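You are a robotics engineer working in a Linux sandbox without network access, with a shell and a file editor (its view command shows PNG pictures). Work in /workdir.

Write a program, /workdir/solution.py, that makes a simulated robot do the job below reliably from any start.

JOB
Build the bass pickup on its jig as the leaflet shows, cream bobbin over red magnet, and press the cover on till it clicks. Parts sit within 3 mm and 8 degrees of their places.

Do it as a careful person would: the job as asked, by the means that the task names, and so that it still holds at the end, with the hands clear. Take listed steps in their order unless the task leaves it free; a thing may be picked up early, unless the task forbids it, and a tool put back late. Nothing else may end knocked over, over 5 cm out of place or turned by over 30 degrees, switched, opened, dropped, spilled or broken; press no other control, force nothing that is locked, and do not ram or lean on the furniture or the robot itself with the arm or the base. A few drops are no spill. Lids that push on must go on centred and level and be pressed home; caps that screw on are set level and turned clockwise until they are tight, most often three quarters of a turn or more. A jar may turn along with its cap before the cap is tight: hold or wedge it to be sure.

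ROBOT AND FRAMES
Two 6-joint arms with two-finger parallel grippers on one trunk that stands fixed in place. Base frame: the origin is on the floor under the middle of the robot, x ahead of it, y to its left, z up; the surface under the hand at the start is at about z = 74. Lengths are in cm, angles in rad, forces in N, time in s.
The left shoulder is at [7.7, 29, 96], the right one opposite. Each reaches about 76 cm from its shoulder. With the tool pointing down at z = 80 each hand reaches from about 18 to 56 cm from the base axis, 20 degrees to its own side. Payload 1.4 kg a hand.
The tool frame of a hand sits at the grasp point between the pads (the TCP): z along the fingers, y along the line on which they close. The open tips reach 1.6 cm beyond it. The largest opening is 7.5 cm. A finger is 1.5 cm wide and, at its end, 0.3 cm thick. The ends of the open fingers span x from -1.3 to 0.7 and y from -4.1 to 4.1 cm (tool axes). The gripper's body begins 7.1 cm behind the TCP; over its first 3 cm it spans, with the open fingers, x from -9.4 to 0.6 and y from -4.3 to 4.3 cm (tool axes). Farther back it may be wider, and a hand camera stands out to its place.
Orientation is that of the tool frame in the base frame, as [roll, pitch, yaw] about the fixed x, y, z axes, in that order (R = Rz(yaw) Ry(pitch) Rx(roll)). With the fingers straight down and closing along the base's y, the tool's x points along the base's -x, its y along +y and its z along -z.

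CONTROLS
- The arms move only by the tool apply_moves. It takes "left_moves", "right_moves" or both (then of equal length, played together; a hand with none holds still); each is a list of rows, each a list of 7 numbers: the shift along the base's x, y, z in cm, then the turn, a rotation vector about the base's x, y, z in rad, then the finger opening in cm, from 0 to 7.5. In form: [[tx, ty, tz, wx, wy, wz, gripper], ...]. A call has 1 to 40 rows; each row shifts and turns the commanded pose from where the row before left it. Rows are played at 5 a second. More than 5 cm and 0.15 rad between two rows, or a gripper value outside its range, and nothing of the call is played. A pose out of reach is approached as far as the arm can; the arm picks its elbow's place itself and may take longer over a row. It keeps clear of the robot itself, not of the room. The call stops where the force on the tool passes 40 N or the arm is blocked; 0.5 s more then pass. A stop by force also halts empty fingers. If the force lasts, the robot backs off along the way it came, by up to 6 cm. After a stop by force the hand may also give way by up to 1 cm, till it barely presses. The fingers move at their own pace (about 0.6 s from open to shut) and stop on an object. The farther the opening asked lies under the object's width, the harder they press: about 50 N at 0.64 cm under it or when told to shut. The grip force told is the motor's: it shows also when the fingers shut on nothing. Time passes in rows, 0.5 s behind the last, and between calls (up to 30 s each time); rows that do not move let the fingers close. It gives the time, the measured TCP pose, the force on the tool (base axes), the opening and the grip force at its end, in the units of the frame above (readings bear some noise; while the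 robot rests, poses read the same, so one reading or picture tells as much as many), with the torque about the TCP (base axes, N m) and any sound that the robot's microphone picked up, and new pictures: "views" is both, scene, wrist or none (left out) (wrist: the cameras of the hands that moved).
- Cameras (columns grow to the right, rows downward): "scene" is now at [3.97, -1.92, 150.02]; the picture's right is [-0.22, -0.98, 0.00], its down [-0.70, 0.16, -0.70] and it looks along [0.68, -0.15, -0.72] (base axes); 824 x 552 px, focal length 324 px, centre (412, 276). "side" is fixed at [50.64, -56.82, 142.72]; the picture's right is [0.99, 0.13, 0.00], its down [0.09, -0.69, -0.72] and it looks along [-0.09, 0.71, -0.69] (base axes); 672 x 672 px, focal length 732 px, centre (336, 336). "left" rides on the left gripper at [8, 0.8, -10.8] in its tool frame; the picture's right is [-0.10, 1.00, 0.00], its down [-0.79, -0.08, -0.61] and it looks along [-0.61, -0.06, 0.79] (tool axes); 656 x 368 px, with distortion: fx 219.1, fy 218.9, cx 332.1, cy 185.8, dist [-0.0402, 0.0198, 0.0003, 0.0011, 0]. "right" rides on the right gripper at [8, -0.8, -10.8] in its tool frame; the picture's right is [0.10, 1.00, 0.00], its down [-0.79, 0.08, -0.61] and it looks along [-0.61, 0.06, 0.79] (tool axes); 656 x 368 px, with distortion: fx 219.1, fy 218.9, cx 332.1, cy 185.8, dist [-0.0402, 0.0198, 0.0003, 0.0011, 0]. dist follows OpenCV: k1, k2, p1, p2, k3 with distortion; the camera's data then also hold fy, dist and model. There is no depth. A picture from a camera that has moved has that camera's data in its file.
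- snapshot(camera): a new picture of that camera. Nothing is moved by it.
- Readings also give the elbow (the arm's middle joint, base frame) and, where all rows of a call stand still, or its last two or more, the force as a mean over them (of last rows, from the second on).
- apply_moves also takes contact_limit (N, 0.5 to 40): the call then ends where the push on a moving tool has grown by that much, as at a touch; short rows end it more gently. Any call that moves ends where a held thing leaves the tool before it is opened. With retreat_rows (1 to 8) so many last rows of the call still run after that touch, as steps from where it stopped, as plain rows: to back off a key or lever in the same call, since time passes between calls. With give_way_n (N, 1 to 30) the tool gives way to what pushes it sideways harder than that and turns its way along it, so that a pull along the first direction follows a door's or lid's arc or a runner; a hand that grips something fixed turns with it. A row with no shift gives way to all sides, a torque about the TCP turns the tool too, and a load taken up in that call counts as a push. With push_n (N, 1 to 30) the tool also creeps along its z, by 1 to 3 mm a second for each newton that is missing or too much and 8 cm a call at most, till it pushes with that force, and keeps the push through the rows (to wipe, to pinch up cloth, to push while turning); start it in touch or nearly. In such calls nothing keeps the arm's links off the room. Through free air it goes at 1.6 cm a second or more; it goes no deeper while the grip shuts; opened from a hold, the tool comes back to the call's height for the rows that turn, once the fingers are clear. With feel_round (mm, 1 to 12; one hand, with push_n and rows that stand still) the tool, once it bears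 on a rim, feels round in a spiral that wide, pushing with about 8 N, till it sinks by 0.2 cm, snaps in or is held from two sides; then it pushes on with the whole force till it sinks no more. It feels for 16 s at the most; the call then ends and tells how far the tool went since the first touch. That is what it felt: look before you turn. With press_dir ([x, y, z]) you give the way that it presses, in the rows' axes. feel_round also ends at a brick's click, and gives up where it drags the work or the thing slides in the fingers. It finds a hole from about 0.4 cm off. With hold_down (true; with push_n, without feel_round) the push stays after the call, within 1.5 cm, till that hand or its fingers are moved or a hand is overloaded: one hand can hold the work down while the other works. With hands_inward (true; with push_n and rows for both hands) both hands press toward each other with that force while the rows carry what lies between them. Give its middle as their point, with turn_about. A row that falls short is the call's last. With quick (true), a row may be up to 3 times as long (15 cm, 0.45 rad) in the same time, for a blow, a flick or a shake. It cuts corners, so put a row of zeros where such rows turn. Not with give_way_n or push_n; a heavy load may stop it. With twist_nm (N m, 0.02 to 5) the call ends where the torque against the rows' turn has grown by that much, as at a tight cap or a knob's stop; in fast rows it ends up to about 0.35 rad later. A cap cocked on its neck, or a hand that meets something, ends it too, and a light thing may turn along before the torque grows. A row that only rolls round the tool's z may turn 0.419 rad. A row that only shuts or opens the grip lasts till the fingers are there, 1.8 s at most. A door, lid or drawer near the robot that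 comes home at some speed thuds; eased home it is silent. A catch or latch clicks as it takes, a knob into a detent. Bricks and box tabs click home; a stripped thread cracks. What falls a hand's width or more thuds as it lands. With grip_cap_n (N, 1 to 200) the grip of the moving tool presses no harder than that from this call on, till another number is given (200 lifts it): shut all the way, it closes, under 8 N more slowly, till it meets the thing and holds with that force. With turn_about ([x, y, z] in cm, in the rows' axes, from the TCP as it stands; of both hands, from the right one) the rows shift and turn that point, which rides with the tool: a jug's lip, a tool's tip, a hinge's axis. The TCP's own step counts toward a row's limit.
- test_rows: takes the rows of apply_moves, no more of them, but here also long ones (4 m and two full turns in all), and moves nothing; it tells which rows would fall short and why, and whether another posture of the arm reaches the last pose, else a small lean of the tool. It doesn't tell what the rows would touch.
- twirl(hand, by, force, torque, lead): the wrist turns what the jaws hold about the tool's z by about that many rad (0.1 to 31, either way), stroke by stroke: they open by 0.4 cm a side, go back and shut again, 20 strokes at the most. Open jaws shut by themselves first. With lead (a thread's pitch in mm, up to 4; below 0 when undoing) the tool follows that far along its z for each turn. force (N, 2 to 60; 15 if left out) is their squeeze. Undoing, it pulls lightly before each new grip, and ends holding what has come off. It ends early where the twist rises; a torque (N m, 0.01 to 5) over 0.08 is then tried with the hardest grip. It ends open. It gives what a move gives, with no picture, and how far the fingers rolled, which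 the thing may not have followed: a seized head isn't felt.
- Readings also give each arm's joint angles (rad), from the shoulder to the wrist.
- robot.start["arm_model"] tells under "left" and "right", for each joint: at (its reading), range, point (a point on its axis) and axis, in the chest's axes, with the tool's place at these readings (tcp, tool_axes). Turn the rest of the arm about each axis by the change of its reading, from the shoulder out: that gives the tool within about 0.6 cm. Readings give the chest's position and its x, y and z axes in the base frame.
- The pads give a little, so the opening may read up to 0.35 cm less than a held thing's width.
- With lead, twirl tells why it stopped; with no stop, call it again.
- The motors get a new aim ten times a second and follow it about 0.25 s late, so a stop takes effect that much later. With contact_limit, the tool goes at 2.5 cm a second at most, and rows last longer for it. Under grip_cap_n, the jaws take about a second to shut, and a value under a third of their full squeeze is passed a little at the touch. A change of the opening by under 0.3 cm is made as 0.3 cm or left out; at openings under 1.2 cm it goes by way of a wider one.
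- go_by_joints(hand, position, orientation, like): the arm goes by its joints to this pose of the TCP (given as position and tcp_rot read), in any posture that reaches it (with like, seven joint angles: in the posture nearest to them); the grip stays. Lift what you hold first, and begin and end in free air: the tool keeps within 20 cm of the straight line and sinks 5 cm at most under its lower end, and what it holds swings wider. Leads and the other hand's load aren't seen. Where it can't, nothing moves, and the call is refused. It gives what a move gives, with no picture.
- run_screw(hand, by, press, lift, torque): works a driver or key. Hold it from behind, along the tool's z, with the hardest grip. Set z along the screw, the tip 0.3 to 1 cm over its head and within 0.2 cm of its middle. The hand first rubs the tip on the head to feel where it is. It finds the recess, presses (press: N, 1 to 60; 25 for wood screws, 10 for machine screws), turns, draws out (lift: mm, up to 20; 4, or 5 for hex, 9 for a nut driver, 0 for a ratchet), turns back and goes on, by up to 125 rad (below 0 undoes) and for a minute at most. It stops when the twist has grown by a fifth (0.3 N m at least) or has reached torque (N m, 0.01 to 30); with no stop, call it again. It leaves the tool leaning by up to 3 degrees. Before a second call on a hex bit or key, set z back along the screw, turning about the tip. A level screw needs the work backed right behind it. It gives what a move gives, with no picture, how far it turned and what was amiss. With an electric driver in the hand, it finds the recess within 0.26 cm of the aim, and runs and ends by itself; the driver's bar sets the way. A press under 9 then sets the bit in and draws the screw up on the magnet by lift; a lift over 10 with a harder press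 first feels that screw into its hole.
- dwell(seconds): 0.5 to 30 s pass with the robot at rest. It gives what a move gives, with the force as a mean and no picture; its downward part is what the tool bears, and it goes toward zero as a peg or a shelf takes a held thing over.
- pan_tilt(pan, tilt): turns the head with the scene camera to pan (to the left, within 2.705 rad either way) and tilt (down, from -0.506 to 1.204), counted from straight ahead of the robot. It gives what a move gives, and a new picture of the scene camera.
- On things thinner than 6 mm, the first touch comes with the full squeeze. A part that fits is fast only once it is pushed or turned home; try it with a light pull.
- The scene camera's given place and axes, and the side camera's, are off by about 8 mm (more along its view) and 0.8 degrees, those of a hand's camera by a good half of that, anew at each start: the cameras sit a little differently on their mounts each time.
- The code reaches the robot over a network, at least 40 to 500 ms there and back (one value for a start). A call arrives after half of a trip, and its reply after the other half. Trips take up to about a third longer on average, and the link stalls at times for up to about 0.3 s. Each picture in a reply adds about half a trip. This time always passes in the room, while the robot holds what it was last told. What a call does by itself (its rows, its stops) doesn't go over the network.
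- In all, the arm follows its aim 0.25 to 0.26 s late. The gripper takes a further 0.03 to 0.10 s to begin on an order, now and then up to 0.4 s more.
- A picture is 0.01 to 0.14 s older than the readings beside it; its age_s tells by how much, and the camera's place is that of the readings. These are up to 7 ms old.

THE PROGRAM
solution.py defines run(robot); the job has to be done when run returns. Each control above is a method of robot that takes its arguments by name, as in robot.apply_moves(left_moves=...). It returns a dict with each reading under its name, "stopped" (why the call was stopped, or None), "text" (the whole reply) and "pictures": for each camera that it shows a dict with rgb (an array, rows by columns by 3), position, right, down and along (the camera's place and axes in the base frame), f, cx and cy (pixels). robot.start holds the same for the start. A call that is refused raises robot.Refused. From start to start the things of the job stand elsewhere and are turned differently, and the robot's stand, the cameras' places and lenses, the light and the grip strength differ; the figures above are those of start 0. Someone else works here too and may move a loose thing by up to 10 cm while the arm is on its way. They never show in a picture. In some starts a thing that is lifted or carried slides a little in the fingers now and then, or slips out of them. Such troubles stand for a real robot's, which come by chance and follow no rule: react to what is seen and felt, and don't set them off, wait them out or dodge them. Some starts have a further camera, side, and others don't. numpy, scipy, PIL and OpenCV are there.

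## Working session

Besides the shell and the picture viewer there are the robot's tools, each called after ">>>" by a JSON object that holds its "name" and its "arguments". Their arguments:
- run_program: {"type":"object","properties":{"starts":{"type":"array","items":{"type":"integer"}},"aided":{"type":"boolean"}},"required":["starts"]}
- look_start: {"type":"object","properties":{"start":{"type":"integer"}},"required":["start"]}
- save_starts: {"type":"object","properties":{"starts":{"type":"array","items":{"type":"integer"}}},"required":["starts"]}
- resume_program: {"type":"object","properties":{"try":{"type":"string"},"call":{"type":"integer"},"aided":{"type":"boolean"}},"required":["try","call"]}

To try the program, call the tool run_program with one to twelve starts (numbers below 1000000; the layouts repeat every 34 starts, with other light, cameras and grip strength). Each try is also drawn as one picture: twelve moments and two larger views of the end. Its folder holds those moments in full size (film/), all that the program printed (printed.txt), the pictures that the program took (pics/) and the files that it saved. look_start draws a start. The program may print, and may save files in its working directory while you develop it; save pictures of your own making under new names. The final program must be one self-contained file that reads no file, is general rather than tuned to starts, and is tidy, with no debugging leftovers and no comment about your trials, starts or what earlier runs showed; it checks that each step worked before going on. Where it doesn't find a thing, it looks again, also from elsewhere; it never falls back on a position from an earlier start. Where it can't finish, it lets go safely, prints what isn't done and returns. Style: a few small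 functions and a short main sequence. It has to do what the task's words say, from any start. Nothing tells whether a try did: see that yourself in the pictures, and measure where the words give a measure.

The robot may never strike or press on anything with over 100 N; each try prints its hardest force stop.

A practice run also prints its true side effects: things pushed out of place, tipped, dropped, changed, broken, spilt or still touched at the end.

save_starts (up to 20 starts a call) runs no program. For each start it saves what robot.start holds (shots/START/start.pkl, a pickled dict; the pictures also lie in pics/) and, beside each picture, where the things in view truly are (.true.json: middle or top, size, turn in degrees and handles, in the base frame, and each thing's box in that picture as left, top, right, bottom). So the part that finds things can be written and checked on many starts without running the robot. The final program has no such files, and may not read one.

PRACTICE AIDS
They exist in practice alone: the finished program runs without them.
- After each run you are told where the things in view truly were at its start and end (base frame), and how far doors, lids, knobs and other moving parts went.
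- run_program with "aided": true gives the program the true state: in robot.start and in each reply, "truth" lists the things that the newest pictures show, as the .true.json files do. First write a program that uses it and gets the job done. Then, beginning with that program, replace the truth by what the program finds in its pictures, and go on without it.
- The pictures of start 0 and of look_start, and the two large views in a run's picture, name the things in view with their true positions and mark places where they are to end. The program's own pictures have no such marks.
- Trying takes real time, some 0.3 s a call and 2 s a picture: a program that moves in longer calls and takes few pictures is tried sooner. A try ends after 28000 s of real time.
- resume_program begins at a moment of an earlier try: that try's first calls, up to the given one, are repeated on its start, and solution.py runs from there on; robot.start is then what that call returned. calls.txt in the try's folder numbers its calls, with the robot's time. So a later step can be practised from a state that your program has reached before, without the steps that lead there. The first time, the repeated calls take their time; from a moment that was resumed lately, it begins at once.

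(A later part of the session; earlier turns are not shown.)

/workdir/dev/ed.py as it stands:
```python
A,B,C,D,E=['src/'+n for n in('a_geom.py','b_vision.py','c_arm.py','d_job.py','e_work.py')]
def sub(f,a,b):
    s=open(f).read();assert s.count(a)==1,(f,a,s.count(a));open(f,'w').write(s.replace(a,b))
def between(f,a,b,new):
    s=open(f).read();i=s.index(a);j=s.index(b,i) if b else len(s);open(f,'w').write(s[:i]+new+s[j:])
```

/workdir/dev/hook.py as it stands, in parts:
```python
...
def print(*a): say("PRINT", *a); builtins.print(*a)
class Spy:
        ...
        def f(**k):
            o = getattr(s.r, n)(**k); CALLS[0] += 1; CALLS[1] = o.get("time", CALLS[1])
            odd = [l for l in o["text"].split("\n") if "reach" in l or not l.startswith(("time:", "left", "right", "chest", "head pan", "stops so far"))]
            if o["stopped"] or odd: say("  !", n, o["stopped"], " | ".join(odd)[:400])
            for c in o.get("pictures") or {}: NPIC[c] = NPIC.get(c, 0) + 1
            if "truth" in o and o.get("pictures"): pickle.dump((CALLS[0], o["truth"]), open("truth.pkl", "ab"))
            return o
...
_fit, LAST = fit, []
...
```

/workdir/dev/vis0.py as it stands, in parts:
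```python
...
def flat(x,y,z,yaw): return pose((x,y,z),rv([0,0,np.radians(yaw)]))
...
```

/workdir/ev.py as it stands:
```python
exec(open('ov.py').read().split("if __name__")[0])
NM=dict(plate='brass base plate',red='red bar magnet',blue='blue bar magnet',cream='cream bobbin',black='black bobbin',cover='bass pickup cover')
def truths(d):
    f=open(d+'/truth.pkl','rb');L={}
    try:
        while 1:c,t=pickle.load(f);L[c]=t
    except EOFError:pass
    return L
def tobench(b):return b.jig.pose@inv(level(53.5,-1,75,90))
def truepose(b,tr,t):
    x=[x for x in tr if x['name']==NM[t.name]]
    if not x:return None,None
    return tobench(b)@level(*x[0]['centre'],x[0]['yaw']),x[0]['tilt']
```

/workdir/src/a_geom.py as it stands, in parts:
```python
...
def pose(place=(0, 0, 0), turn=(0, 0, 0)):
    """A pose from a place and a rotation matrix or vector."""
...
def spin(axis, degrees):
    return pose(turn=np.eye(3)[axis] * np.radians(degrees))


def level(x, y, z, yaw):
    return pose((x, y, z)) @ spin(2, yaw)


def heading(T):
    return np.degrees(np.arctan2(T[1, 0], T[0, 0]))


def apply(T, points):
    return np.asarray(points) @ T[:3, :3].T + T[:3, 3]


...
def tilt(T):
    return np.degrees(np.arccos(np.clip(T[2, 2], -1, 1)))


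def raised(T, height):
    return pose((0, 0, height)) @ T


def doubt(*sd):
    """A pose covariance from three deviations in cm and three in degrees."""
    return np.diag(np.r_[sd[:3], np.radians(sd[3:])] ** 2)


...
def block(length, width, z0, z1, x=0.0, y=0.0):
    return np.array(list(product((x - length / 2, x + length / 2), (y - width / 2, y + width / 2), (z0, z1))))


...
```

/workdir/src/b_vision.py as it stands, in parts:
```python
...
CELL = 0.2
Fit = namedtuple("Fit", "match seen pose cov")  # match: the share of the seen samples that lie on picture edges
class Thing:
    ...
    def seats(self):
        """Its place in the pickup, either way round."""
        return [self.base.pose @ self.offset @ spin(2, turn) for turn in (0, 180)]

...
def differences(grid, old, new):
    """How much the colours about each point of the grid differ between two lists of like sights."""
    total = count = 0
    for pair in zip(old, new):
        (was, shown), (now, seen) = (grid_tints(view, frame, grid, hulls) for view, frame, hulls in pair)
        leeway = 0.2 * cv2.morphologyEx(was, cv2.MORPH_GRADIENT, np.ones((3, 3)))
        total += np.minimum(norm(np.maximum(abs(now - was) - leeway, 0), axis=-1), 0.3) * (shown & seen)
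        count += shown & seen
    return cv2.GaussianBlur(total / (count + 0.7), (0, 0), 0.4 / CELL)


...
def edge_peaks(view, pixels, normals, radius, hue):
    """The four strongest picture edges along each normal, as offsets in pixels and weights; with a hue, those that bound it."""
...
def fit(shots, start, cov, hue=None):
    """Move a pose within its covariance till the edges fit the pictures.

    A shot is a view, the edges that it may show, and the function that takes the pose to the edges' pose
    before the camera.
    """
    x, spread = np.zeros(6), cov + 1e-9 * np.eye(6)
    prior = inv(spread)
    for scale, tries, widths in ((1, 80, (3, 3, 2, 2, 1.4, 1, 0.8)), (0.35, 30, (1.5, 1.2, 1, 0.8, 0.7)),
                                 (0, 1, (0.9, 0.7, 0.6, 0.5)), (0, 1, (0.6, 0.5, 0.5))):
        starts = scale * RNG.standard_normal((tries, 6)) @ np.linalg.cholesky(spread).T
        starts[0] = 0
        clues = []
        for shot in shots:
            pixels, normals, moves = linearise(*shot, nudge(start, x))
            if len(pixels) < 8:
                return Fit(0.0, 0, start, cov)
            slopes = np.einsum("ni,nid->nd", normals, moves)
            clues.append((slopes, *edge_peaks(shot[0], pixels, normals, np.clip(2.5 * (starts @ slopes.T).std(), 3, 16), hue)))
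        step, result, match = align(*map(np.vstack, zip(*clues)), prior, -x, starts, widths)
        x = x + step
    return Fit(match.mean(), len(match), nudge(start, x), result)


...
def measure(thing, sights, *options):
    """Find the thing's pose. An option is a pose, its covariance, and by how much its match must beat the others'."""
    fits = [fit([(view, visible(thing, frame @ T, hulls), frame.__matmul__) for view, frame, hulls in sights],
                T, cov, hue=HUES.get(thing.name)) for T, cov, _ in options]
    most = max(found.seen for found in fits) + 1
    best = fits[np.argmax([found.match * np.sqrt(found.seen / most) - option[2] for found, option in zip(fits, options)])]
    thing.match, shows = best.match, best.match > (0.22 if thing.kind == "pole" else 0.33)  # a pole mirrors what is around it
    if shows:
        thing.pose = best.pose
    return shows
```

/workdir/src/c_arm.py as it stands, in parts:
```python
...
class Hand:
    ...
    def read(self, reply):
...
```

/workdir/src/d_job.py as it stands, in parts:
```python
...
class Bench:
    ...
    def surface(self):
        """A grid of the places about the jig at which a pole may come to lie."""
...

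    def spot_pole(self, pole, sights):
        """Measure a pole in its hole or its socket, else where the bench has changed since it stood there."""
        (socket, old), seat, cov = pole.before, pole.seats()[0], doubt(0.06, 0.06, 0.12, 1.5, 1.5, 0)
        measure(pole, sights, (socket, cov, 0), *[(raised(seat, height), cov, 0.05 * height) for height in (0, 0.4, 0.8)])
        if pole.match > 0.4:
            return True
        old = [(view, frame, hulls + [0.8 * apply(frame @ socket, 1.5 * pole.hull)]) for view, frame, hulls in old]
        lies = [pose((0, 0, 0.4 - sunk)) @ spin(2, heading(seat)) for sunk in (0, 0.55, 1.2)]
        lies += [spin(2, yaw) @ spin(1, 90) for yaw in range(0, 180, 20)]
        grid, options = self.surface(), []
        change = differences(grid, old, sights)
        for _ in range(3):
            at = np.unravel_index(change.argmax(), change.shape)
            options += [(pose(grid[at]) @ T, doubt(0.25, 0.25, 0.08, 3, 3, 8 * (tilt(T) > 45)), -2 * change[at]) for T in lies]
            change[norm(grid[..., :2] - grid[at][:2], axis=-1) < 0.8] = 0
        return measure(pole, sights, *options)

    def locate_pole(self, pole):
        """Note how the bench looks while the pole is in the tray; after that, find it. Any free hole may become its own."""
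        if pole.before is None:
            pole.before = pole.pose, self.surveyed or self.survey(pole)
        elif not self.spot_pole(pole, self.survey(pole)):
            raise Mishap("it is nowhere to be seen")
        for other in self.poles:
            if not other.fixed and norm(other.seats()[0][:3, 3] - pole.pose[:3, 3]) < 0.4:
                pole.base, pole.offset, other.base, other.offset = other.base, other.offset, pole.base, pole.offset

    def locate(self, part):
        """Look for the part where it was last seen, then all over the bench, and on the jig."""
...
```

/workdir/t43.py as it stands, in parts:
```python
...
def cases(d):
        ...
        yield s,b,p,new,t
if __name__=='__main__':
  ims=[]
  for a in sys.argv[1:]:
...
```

View /workdir/m0.png

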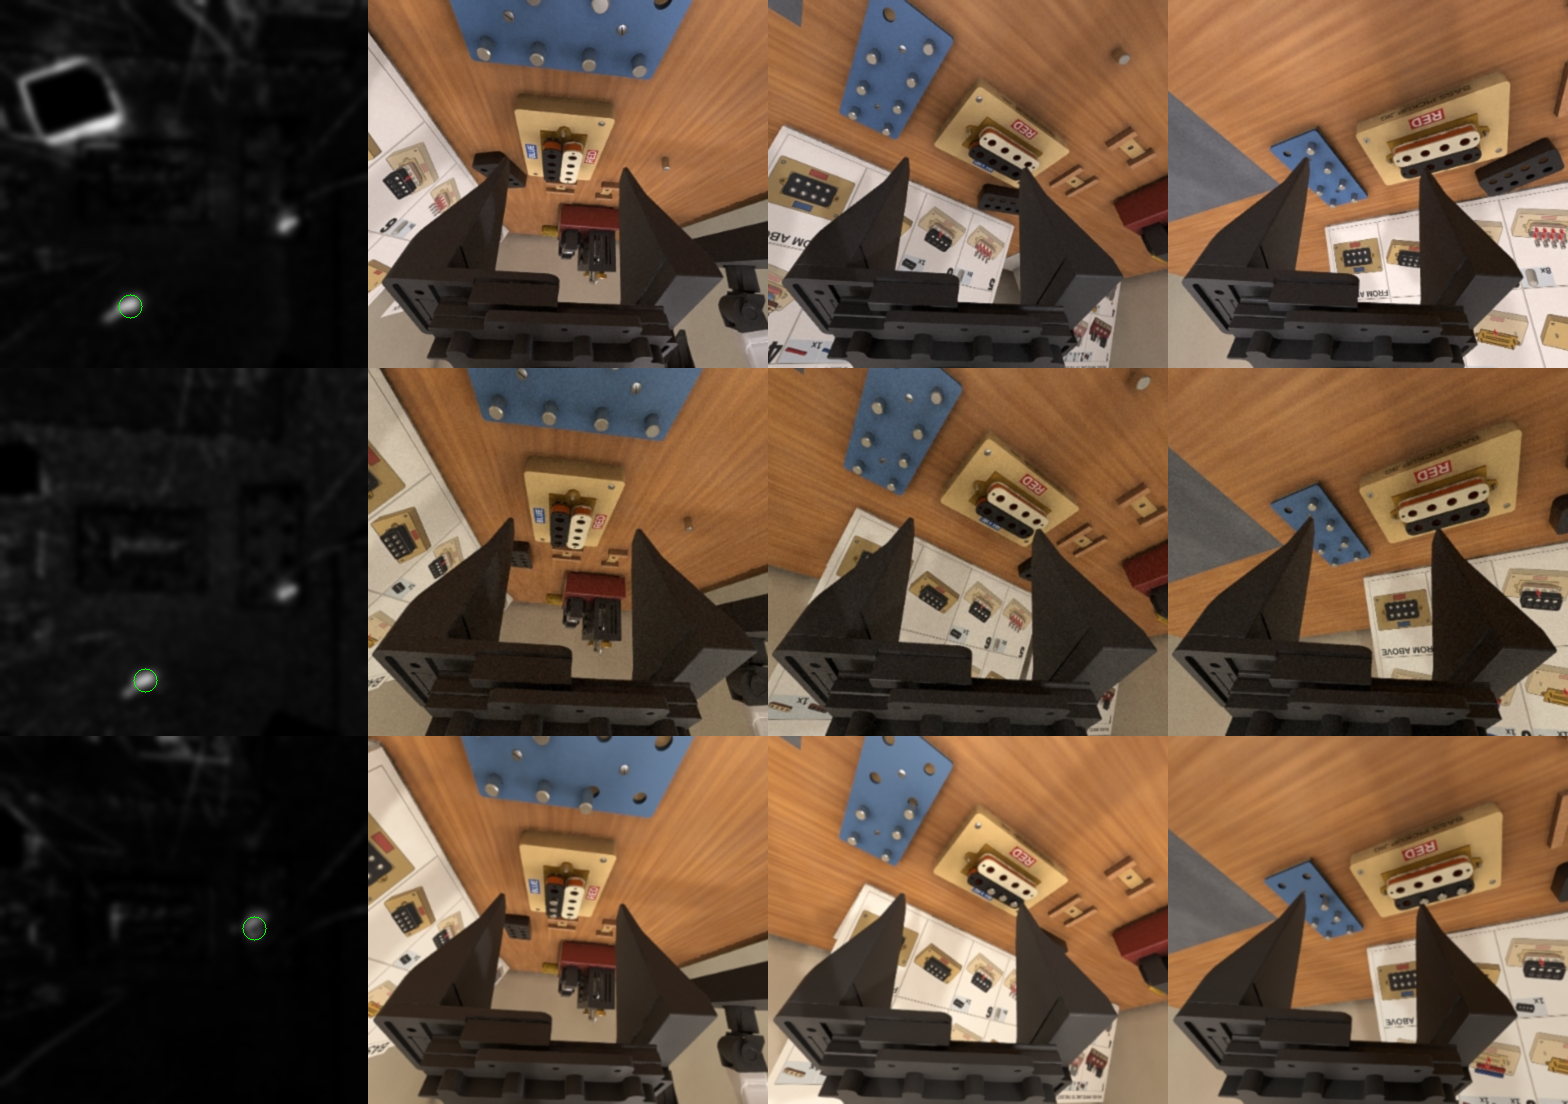

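```bash
cd /workdir && cat > /tmp/ed5.py <<'E'
exec(open('dev/ed.py').read())
sub(B,'''            if len(pixels) < 8:
                return Fit(0.0, 0, start, cov)
            slopes = np.einsum("ni,nid->nd", normals, moves)
            clues.append((slopes, *edge_peaks(shot[0], pixels, normals, np.clip(2.5 * (starts @ slopes.T).std(), 3, 16), hue)))
''','''            if len(pixels) >= 8:
                slopes = np.einsum("ni,nid->nd", normals, moves)
                radius = np.clip(2.5 * (starts @ slopes.T).std(), 3, 16)
                clues.append((slopes, *edge_peaks(shot[0], pixels, normals, radius, hue)))
        if not clues:
            return Fit(0.0, 0, start, cov)
''')
sub(B,'''    """How much the colours about each point of the grid differ between two lists of like sights."""''',
'''    """How well a small patch, in which two lists of like sights differ, fits each point of the grid."""''')
sub(B,'''    return cv2.GaussianBlur(total / (count + 0.7), (0, 0), 0.4 / CELL)
''','''    narrow, wide = (cv2.GaussianBlur(total / (count + 0.7), (0, 0), radius / CELL) for radius in (0.4, 1.5))
    return narrow - wide
''')
between(D,"    def spot_pole(","    def locate_pole(",'''    def spot_pole(self, pole, sights):
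        """Measure a pole: in a free hole or socket, or wherever else the bench has changed since it stood in the tray."""
        (socket, old), grid, seat, cover = pole.before, self.surface(), pole.seats()[0], self.parts[-1]
        rim = block(*cover.size[:2] + 4, -1, 1)
        change = differences(grid, [(view, frame, hulls + [0.8 * apply(frame @ cover.pose, rim)]) for view, frame, hulls in old], sights)

        def away(T):
            return norm(grid[..., :2] - T[:2, 3], axis=-1)

        def odds(T):
            changed = change.flat[away(T).argmin()]
            return 2 * (0.12 - changed if T is socket else changed)

        nests = [p.seats()[0] for p in self.poles if not p.fixed] + [p.before[0] for p in self.poles if p.before]
        options = [(T, doubt(0.06, 0.06, 0.1, 1, 1, 0), -odds(T)) for T in nests + [raised(seat, 0.4), raised(seat, 0.8)] if odds(T) > 0.06]
        if options and measure(pole, sights, *options) and pole.match > 0.42:
            return True
        change[away(socket) < 1.2] *= 0.5
        stand = spin(2, heading(seat))
        lies = [(raised(stand, 0.4), doubt(0.3, 0.3, 0.03, 0.1, 0.1, 0), 0), (stand, doubt(0.3, 0.3, 0.2, 12, 12, 0), 0.08)]
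        lies += [(spin(2, yaw) @ spin(1, 90), doubt(0.25, 0.25, 0.08, 3, 3, 8), 0) for yaw in range(0, 180, 20)]
        for _ in range(3):
            place = pose(grid.reshape(-1, 3)[change.argmax()])
            options += [(place @ T, cov, handicap - odds(place)) for T, cov, handicap in lies]
            change[away(place) < 0.8] = 0
        return measure(pole, sights, *options)

''')
sub(B,"found.match * np.sqrt(found.seen / most) - option[2]","found.match * (found.seen / most) ** (0.2 if thing.kind == \"pole\" else 0.5) - option[2]")
E
python3 /tmp/ed5.py; cat > t44.py <<'E'
exec(open('t43.py').read().split("if __name__=='__main__':\n  ims")[0])
_measure=measure;_fit=fit;LAST=[];LOG=[]
def fit(*a,**k):r=_fit(*a,**k);LAST.append(r);return r
def measure(th,sights,*o):
    LAST.clear();r=_measure(th,sights,*o);k=[f.match for f in LAST].index(th.match)
    sc=sorted(((f.match-x[2],norm(f.pose[:3,3]-LAST[k].pose[:3,3])>.8 or abs(f.pose[:3,2]@LAST[k].pose[:3,2])<.7) for f,x in zip(LAST,o)),reverse=True)
    LOG.append(f"[{len(o)}: {th.match:.2f}{-o[k][2]:+.2f} next {next((s for s,far in sc if far),0):.2f}]");return r
for a in sys.argv[1:]:
    d='runs/'+a.replace(':','_start');last=None;n=0
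    for s,b,p,new,t in cases(d):
        n=n+1 if t['centre']==last else 0;last=t['centre']
        if n>1:continue
        for q in b.poles[:s['pole']]:q.before=(level(0,0,70,0),None)
        LOG.clear();r=b.spot_pole(p,new);T=inv(tobench(b))@p.pose
        print(a,s['call'],t['centre'],t['tilt'],r,*LOG,'err',T[:3,3]-t['centre'],'tilt',round(tilt(T)))
E
python3 t44.py 021:21 021:5 021:6 021:4
```

```text
021:21 223 [54.5, 1.9, 77.7] 0 True [3: 0.57+0.27 next 0.48] err [ 0.12  0.06 -0.07] tilt 0
021:21 245 [54.5, -0.1, 77.7] 0 True [4: 0.67+0.29 next 0.30] err [ 0.08  0.09 -0.02] tilt 1
021:21 268 [54.5, -2.0, 77.7] 0 True [4: 0.67+0.28 next 0.62] err [ 0.1   0.06 -0.02] tilt 1
021:21 282 [52.6, -14.0, 76.0] 0 True [1: 0.23+0.20 next 0.00] [34: 0.54+0.07 next 0.36] err [ 0.02  0.02 -0.02] tilt 0
021:21 288 [52.6, -14.0, 76.0] 0 True [1: 0.19+0.21 next 0.00] [34: 0.46+0.17 next 0.38] err [0.04 0.03 0.04] tilt 0
021:5 197 [61.4, 1.8, 74.5] 90 True [3: 0.34+0.10 next 0.00] [36: 0.32+0.11 next 0.43] err [-7.18  0.2   4.07] tilt 87
021:5 222 [39.1, 0.9, 74.9] 180 True [33: 0.55+0.27 next 0.60] err [-0.04 -0.04  0.04] tilt 0
021:5 228 [39.1, 0.9, 74.9] 180 True [33: 0.58+0.26 next 0.62] err [-0.02  0.03  0.02] tilt 0
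021:6 222 [55.0, 2.5, 78.9] 0 True [3: 0.28+0.14 next 0.35] [36: 0.37+0.16 next 0.51] err [0.11 0.02 0.05] tilt 0
021:6 276 [38.2, -1.0, 74.9] 0 True [33: 0.39+0.25 next 0.51] err [0.02 0.03 0.  ] tilt 0
021:6 282 [38.2, -1.0, 74.9] 0 True [1: 0.18+0.06 next 0.00] [34: 0.46+0.25 next 0.52] err [-0.02  0.01  0.01] tilt 0
021:4 252 [57.2, -11.3, 74.5] 90 True [1: 0.13+0.08 next 0.00] [34: 0.37+0.30 next 0.47] err [-0.07  0.    0.01] tilt 89
021:4 264 [57.6, -11.3, 74.5] 90 True [4: 0.28+0.10 next 0.31] [37: 0.37+0.29 next 0.47] err [-0.03 -0.06 -0.  ] tilt 89
021:4 270 [57.6, -11.3, 74.5] 90 True [1: 0.14+0.08 next 0.00] [34: 0.38+0.29 next 0.46] err [-0.03 -0.06  0.  ] tilt 90
```

```bash
cd /workdir; wc -l src/*.py; cat src/a_geom.py src/c_arm.py
```

```text
  195 src/a_geom.py
  240 src/b_vision.py
  199 src/c_arm.py
  292 src/d_job.py
  346 src/e_work.py
 1272 total
"""Builds a bass pickup on its jig with two soft-jointed arms.

The parts are found by colour and measured by fitting their edges in the hand
cameras' pictures. Every grasp and every placing is checked, and tried again
where it has failed. Lengths are in cm; poses are 4 x 4 matrices.
"""
from collections import namedtuple
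from contextlib import suppress
from itertools import islice, product

import cv2
import numpy as np
from numpy.linalg import inv, norm
from scipy.spatial import ConvexHull
from scipy.spatial.transform import Rotation

TABLE = 74.0
UP = np.array([0.0, 0.0, 1.0])
RNG = np.random.default_rng(0)


# ---------------------------------------------------------------- geometry

def first(items):
    return items[0]


def unit(v):
    return v / np.maximum(norm(v, axis=-1, keepdims=True), 1e-12)


def pose(place=(0, 0, 0), turn=(0, 0, 0)):
    """A pose from a place and a rotation matrix or vector."""
    turn = np.array(turn, float)
    T = np.eye(4)
    T[:3, :3] = turn if turn.ndim == 2 else cv2.Rodrigues(turn)[0]
    T[:3, 3] = place
    return T


def spin(axis, degrees):
    return pose(turn=np.eye(3)[axis] * np.radians(degrees))


def level(x, y, z, yaw):
    return pose((x, y, z)) @ spin(2, yaw)


def heading(T):
    return np.degrees(np.arctan2(T[1, 0], T[0, 0]))


def apply(T, points):
    return np.asarray(points) @ T[:3, :3].T + T[:3, 3]


def nudge(T, step):
    """T shifted by step[:3] and turned by step[3:] about its own origin."""
    moved = pose(turn=step[3:]) @ T
    moved[:3, 3] = T[:3, 3] + step[:3]
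    return moved


def gap(A, B):
    """The step that nudges A onto B."""
    turn = Rotation.from_matrix(B[:3, :3] @ A[:3, :3].T).as_rotvec()
    return np.r_[B[:3, 3] - A[:3, 3], turn]


def tilt(T):
    return np.degrees(np.arccos(np.clip(T[2, 2], -1, 1)))


def raised(T, height):
    return pose((0, 0, height)) @ T


def doubt(*sd):
    """A pose covariance from three deviations in cm and three in degrees."""
    return np.diag(np.r_[sd[:3], np.radians(sd[3:])] ** 2)


# ------------------------------------------------------------------ shapes
# An edge sample is a row: point, direction, the normals of the two faces that
# meet there, and a radius where it stands for the side of a rod.

def line(a, b, count, face=UP, other=None, radius=0.0):
    a, b = np.array(a, float), np.array(b, float)
    along = np.linspace(0, 1, count + 2)[1:-1]
    rest = np.r_[unit(b - a), face, face if other is None else other, radius]
    return np.c_[a + np.outer(along, b - a), np.tile(rest, (count, 1))]


def arc(x, y, z, radius, count, start=0.0, span=360.0, face=UP):
    angle = np.radians(start + span * (np.arange(count) + 0.5) / count)
    out = np.c_[np.cos(angle), np.sin(angle), 0 * angle]
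    return np.c_[radius * out + (x, y, z), np.cross(UP, out), 0 * out + face, out, 0 * angle]


def outline(length, width, z, radius=0.0, y=0.0, face=UP, pitch=0.4):
    """The rim of a face that is a rounded rectangle."""
    rows = []
    for k, (sx, sy) in enumerate([(1, 1), (-1, 1), (-1, -1), (1, -1)]):
        corner = np.array([sx * (length / 2 - radius), y + sy * (width / 2 - radius), z])
        out = spin(2, 90 * k)[:3, 0]
        run = (length if k % 2 else width) - 2 * radius
        end = corner + radius * out
        rows.append(line(end - run * np.cross(UP, out), end, round(run / pitch), face, out))
        if radius:
            rows.append(arc(*corner, radius, round(5 * radius), 90 * k, 90, face))
    return np.vstack(rows)


def rod(x, y, z0, z1, radius, count):
    return np.vstack([line((x, y, z0), (x, y, z1), count, radius=s * radius) for s in (1, -1)])


def carried(T, edges):
    return np.c_[apply(T, edges[:, :3]), (edges[:, 3:12].reshape(-1, 3) @ T[:3, :3].T).reshape(-1, 9), edges[:, 12]]


def block(length, width, z0, z1, x=0.0, y=0.0):
    return np.array(list(product((x - length / 2, x + length / 2), (y - width / 2, y + width / 2), (z0, z1))))


def bar_edges(size, counts):
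    rows = []
    for axis, sa, sb in product(range(3), (1, -1), (1, -1)):
        along, a, b = np.roll(np.eye(3), -axis, 0)
        middle, half = (sa * a + sb * b) * size / 2, along * size / 2
        rows.append(line(middle - half, middle + half, counts[axis], sa * a, sb * b))
    return np.vstack(rows)


def frame_points(*size):
    return bar_edges(np.array(size), [2 + int(side / 0.4) for side in size])[:, :3]


def plate_edges():
    rows = []
    for sx, sy in product((1, -1), repeat=2):
        rim = np.array([(0, 2.5, 0), (4.66, 2.5, 0), (4.66, 0.81, 0), (5.5, 0.51, 0), (5.73, 0, 0)]) * (sx, sy, 1)
        for a, b, count in zip(rim, rim[1:], (11, 5, 2, 1)):
            out = sx * sy * unit(np.cross(UP, b - a))
            rows += [line(a + 0.125 * UP, b + 0.125 * UP, count), line(a - 0.125 * UP, b - 0.125 * UP, count, out)]
        rows += [rod(3.9 * sx, 1.1 * sy, 0.2, 1.25, 0.15, 3), arc(5.2 * sx, 0, 0.125, 0.23, 4, 90 - 90 * sy, 180)]
    return np.vstack(rows)


def finger_edges(opening):
    rows = []
    for s in (1, -1):
        path = np.array([(-3.333, 0, -2.5), (-0.709, 0, 1.315), (0.706, 0, 1.315), (0.706, 0.234, 1.315),
                         (0.706, 0.708, -1.355), (0.706, 2.2, -4.916)])
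        path[:, 1] = s * (path[:, 1] + opening / 2)
        rows += [line(a, b, n, (1, 0, 0)) for a, b, n in zip(path, path[1:], (16, 0, 1, 10, 16))]
    return np.vstack(rows)


def finger_hulls(opening):
    cuts = [(1.32, -0.71, 0.24), (-1.36, -2.55, 0.71), (-4.9, -4.6, 2.2), (-7.0, -6.0, 2.8)]
    return [np.array([(x, s * (opening / 2 + y), z) for z, back, thick in pair
                      for x, y in ((0.71, 0), (0.71, thick), (back, 0), (back, 0.2))])
            for s in (1, -1) for pair in (cuts[:2], cuts[1:])]


def finger_points(opening):
    return np.vstack([np.linspace(hull[i], hull[j], 12) for hull in finger_hulls(opening)
                      for i, j in ((0, 4), (1, 5), (2, 6), (0, 2), (1, 3))])


POLE_X = 1.95 * np.array([-1.5, -0.5, 0.5, 1.5])
GRIPPER_BODY = block(10.1, 11.0, -11.0, -6.9, x=-4.35)
HAND_BULK = np.vstack([frame_points(10, width, height)[::2] - (4.4, 0, back)
                       for width, height, back in ((8.6, 3, 8.6), (11, 4, 12.1), (8, 13, 20.6))])
CAMERA_BULK = frame_points(4.2, 4.2, 2.3)[::2] - (0, 0, 1.15)
SIZES = dict(jig=(15, 9.6, 2.0), tray=(14, 7, 1.15), rest=(3.5, 2.0, 0.3), plate=(9.3, 5.0, 0.25), magnet=(7.2, 1.2, 0.6),
             bobbin=(8.6, 2.1, 1.2), cover=(9.15, 4.83, 2.1), pole=(0.95, 0.95, 1.8))
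BOXES = dict(plate=[block(9.3, 5, -0.125, 0.125), block(8.1, 2.5, 0, 1.5)],
             rest=[block(0.95, 5.9, -0.15, 0.75, x=x) for x in (2.2, -2.2)],
             amplifier=[block(14.2, 32, 0, 5.8, x=-7.1), block(6, 28, 0, 11.8, x=-3.5), block(7, 29.4, 0, 17.5, x=-10.2)])
EDGES = dict(
    jig=[outline(15, 9.6, 1, 0.5, pitch=0.5)]
    + [e for s in (1, -1) for e in (outline(3.4, 1.29, 1, y=3.72 * s), arc(-6.6 * s, 3.6 * s, 1, 0.35, 8),
                                    rod(5.2 * s, 0, 1.1, 1.8, 0.195, 3))],
    tray=[outline(14, 7, 0.575, 0.4, pitch=0.5)],
    rest=[line((x, -2.9, 0.75), (x, 2.9, 0.75), 14) for x in (2.68, 1.72, -1.72, -2.68)]
    + [line((-1.7, y, 0.15), (1.7, y, 0.15), 8) for y in (1, -1)],
    plate=[plate_edges()],
    magnet=[bar_edges(np.array([7.16, 1.165, 0.57]), (14, 8, 3))],
    bobbin=[outline(8.6, 2.11, 0.6, 0.85)] + [arc(x, 0, 0.6, 0.485, 12) for x in POLE_X]
    + [arc(x, 0, 0.6, 0.17, 6) for x in (3.9, -3.9)],
    cover=[outline(9.15, 4.83, 1.05, 0.77), outline(9.15, 4.83, -1.05, 0.77, face=-UP)]
    + [arc(x, y, 1.05, 0.527, 10) for x, y in product(POLE_X, (1.1, -1.1))],
    pole=[rod(0, 0, -0.85, 0.85, 0.475, 6), arc(0, 0, 0.895, 0.445, 18), arc(0, 0, -0.88, 0.455, 16, face=-UP)])


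# -------------------------------------------------------------------- arms

JOINTS = [0, 1, 3, 4, 5, 6]
FRICTION = np.array([4.5, 18, 16, 16, 8, 8]) * 1e-3  # how far each joint trails its command
BACKLASH = np.array([2.5, 1.6, 1.2, 2.0, 4.5, 2.0]) * 1e-3
MOST_SAG = np.array([8, 35, 50, 50, 15, 8]) * 1e-3
EASY = np.array([0.1, 0.1, 0.75, 0.22, 0.1, 0.1])  # how far the joints had best keep from their limits
STIFFNESS = np.array([80, 80, 80, 10, 10, 10.0])  # N m per rad
CORNER = np.array([0.55, 0, 1.63])  # the fingertips' corner on the camera's side
TIPS = np.array([CORNER, CORNER * (-1, 1, 1)])


class Mishap(Exception):
    """A step did not go as planned."""


def attitude(yaw, lean):
    """Fingers down, the camera behind them as seen along yaw, the tips leant away from it."""
    return spin(2, yaw) @ spin(1, 180 - lean)


class Hand:
    """An arm whose pose is the true one, as far as its camera has shown the readings' errors."""

    def __init__(self, robot, side):
        self.robot, self.side, self.sign = robot, side, 1 if side == "left" else -1
        model, chest = robot.start["arm_model"][side], np.array(robot.start["chest position"])
        self.q = self.zero = np.array(model["at"])[JOINTS]
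        self.ends = (np.array(model["range"])[JOINTS] + np.outer([0.02, 0.02, 0.2, 0.02, 0.02, 0.02], (1, -1))).T
        self.limits = self.ends + np.outer((1, -1), [0.08, 0.08, 0.08, 0.05, 0.08, 0.03])
        self.points, self.axes = np.array(model["point"])[JOINTS] + chest, unit(np.array(model["axis"])[JOINTS])
        self.tool = pose(model["tcp"] + chest, Rotation.from_matrix(np.array(model["tool_axes"]).T).as_matrix())
        self.bias = np.zeros(9)  # six joint offsets and a shift of the base
        self.bias_cov = np.diag([0.025, 0.006, 0.008, 0.035, 0.03, 0.04, 1.5, 1.3, 0.3]) ** 2
        self.sag, self.way, self.grip, self.clicked = np.zeros(6), np.zeros(6), 7.5, False
        self.read(robot.start)
        self.command = self.q
        self.eye = inv(self.reading) @ self.view.pose

    def chain(self, q):
        """The tool's pose at these joint angles, and its Jacobian."""
        T, points, axes = np.eye(4), [], []
        for point, axis, angle in zip(self.points, self.axes, q - self.zero):
            points.append(apply(T, point))
            axes.append(T[:3, :3] @ axis)
            turn = cv2.Rodrigues(axis * angle)[0]
            T = T @ pose(point - turn @ point, turn)
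        T = T @ self.tool
        return T, np.c_[np.cross(axes, T[:3, 3] - points), axes].T

    def solve(self, target, q, limits=(-9, 9)):
        """Joint angles as near to the target as the limits allow, and the miss that is left."""
        scale = np.array([1, 1, 1, 12, 12, 12])
        for _ in range(25):
            T, J = self.chain(q)
            miss, J = gap(T, target) * scale, J * scale[:, None]
            if norm(miss) < 1e-3:
                break
            pull = J.T @ miss
            J = J * ~((q <= limits[0]) & (pull < 0) | (q >= limits[1]) & (pull > 0))
            step = np.linalg.solve(J.T @ J + np.eye(6), J.T @ miss)
            q = np.clip(q + step / max(1, abs(step).max() / 0.4), *limits)
        return q, norm(miss)

    def joints(self, target, q=None):
        """The joint readings at which the tool truly is at the target, and the miss."""
        q = np.array([0, 0.9, 1.1, 0.8, 1.57, 0]) if q is None else q
        q, miss = self.solve(pose(-self.bias[6:]) @ target, q + self.bias[:6], self.limits + self.bias[:6])
        return q - self.bias[:6], miss

    def effort(self, target):
        """How awkward the pose is: nought with all joints far from their limits, infinite out of reach."""
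        q, miss = self.joints(target)
        if miss > 0.03 or self.joints(raised(target, 2.5), q)[1] > 0.3:
            return np.inf
        slack = np.minimum(q - self.limits[0], self.limits[1] - q)
        return 12 * (np.maximum(1 - slack / EASY, 0) ** 2).sum()

    def at(self, q):
        return pose(self.bias[6:]) @ self.chain(q + self.bias[:6])[0]

    def sees(self, thing):
        """From the frame in which the thing's pose is given to the camera's."""
        return inv(self.eye if thing.holder is self else self.pose @ self.eye)

    def bulk(self):
        return np.vstack([HAND_BULK, apply(self.eye, CAMERA_BULK)])

    def hulls(self):
        return [apply(inv(self.eye), hull) for hull in finger_hulls(self.opening) + [GRIPPER_BODY]]

    def read(self, reply):
        self.reply, self.opening = reply, reply[self.side + "_opening"]
        self.clicked |= any(line.startswith("heard") and ("snap" in line or "click" in line) for line in reply["text"].split("\n"))
        shots = reply.get("pictures") or {}
        self.view = View(shots[self.side]) if self.side in shots else None
        turn = Rotation.from_euler("xyz", reply[self.side + "_tcp_rot"]).as_matrix()
        self.reading = pose(reply[self.side + "_position"], turn)
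        self.q = self.solve(self.reading, np.array(reply[self.side + "_joint angles"])[JOINTS])[0]
        self.predict()

    def predict(self):
        T, J = self.chain(self.q + self.bias[:6])
        self.pose, self.slopes = pose(self.bias[6:]) @ T, np.c_[J, np.eye(6)[:, :3]]
        self.cov = self.slopes @ self.bias_cov @ self.slopes.T

    def loosen(self, factor):
        self.bias_cov = self.bias_cov + np.diag(factor * np.r_[BACKLASH, 0.03, 0.03, 0.03]) ** 2
        self.predict()

    def learn(self, seen, cov):
        """Take in a measured pose of the tool."""
        gain = self.bias_cov @ self.slopes.T @ inv(self.cov)
        self.bias_cov = self.bias_cov - gain @ (self.cov - cov) @ gain.T
        for _ in range(2):
            self.bias = self.bias + gain @ gap(self.pose, seen)
            self.predict()

    def play(self, path, grip=None, look=False, **options):
        """Command these joint angles, one set a row."""
        self.grip = self.grip if grip is None else float(np.clip(grip, 0, 7.5))
        rows, before, path = [], self.chain(self.command)[0], np.clip(path, *self.ends)
        for q in path:
            after = self.chain(q)[0]
            step = gap(before, after)
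            count = int(max(norm(step[:3]) / 4.8, norm(step[3:]) / 0.145)) + 1
            rows += [[*map(float, step / count), self.grip]] * count
            before = after
        while rows:
            batch, rows = rows[:40], rows[40:]
            if look and not rows:
                options["views"] = "wrist"
            try:
                self.read(self.robot.apply_moves(**{self.side + "_moves": batch}, **options))
            except self.robot.Refused as refusal:
                raise Mishap(refusal) from None
            if self.reply["stopped"] or "out of reach" in self.reply["text"]:
                self.command = self.q
                raise Mishap(self.reply["stopped"] or "out of reach")
        self.command = path[-1]

    def hold(self, rows=1, **options):
        self.play([self.command] * rows, **options)

    def restate(self):
        """In free air, give the robot the commanded pose afresh, as the rows only tell its changes."""
        T = self.chain(self.command)[0]
        with suppress(self.robot.Refused):
            self.read(self.robot.go_by_joints(hand=self.side, position=T[:3, 3].tolist(),
                                              orientation=Rotation.from_matrix(T[:3, :3]).as_euler("xyz").tolist(),
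                                              like=self.reply[self.side + "_joint angles"]))

    def route(self, corners):
        """Rows of joint angles through these ones."""
        path = []
        for q, goal in zip(corners, corners[1:]):
            step = gap(self.at(q), self.at(goal))
            count = int(max(norm(step[:3]) / 3, norm(step[3:]) / 0.13, abs(goal - q).max() / 0.15)) + 1
            path += list(np.linspace(q, goal, count + 1)[1:])

    def rise(self, height, **options):
        """Straight up from where the tool is, all joints starting together."""
        back = self.joints(raised(self.pose, height), self.q)[0] - self.q
        start = self.q + self.sag + np.clip(back / abs(back).max() * 5, -1, 1) * FRICTION
        self.play([start + back * k for k in (0, 0.08, 0.2, 0.4, 0.7, 1, 1)], **options)

    def strain(self, force):
        """How far the joint commands must lead for the tool to push down with this force."""
        return -force * self.chain(self.q)[1][2] / 100 / STIFFNESS

    def settle(self, target, lift=1.2, **options):
        """Come down onto the target in free air, always the same way, so that the joints' friction repeats."""
        q = self.joints(target, self.q)[0]
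        back = self.joints(raised(target, lift), q)[0] - q
        self.way = np.where((back < 0) & np.isin(range(6), (1, 2, 3)), -1, 1)
        aim, back = q + self.sag - self.way * FRICTION, back + 0.008 * self.way
        self.play([aim + back + 2 * self.way * FRICTION] * 3 + [aim + back * 0.6 ** k for k in range(7)] + [aim] * 2, **options)
        self.sag = np.clip(self.sag + 0.8 * np.clip(q - self.q, -0.03, 0.03), -MOST_SAG, MOST_SAG)

    def ease(self, target, within, **options):
        """Settle on the target again and again, till the tool is about that near to it."""
        for tolerance in within * np.array([1, 1, 1.2, 1.5, 2, 3]):
            self.settle(target, **options)
            if norm(gap(target, self.pose)[:3] * (0.6, 0.6, 1)) < tolerance:
                return
        raise Mishap("the hand does not get where it should")

    def sink(self, depth, force, **options):
        """After settling, go on straight down by that much, and then push with that force."""
        down = self.joints(raised(self.pose, -depth), self.q)[0] - self.q
        path = [self.command + down * k for k in np.linspace(0, 1, 3 + int(3 * abs(depth)))[1:]]
        self.play(path + [path[-1] + self.strain(force) * k for k in (0, 0.3, 0.6, 1, 1)], **options)

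    def relax(self):
        """After sinking, stop pushing but stay there."""
        self.play(np.linspace(self.command, self.q + self.sag - self.way * FRICTION, 4)[1:])
```

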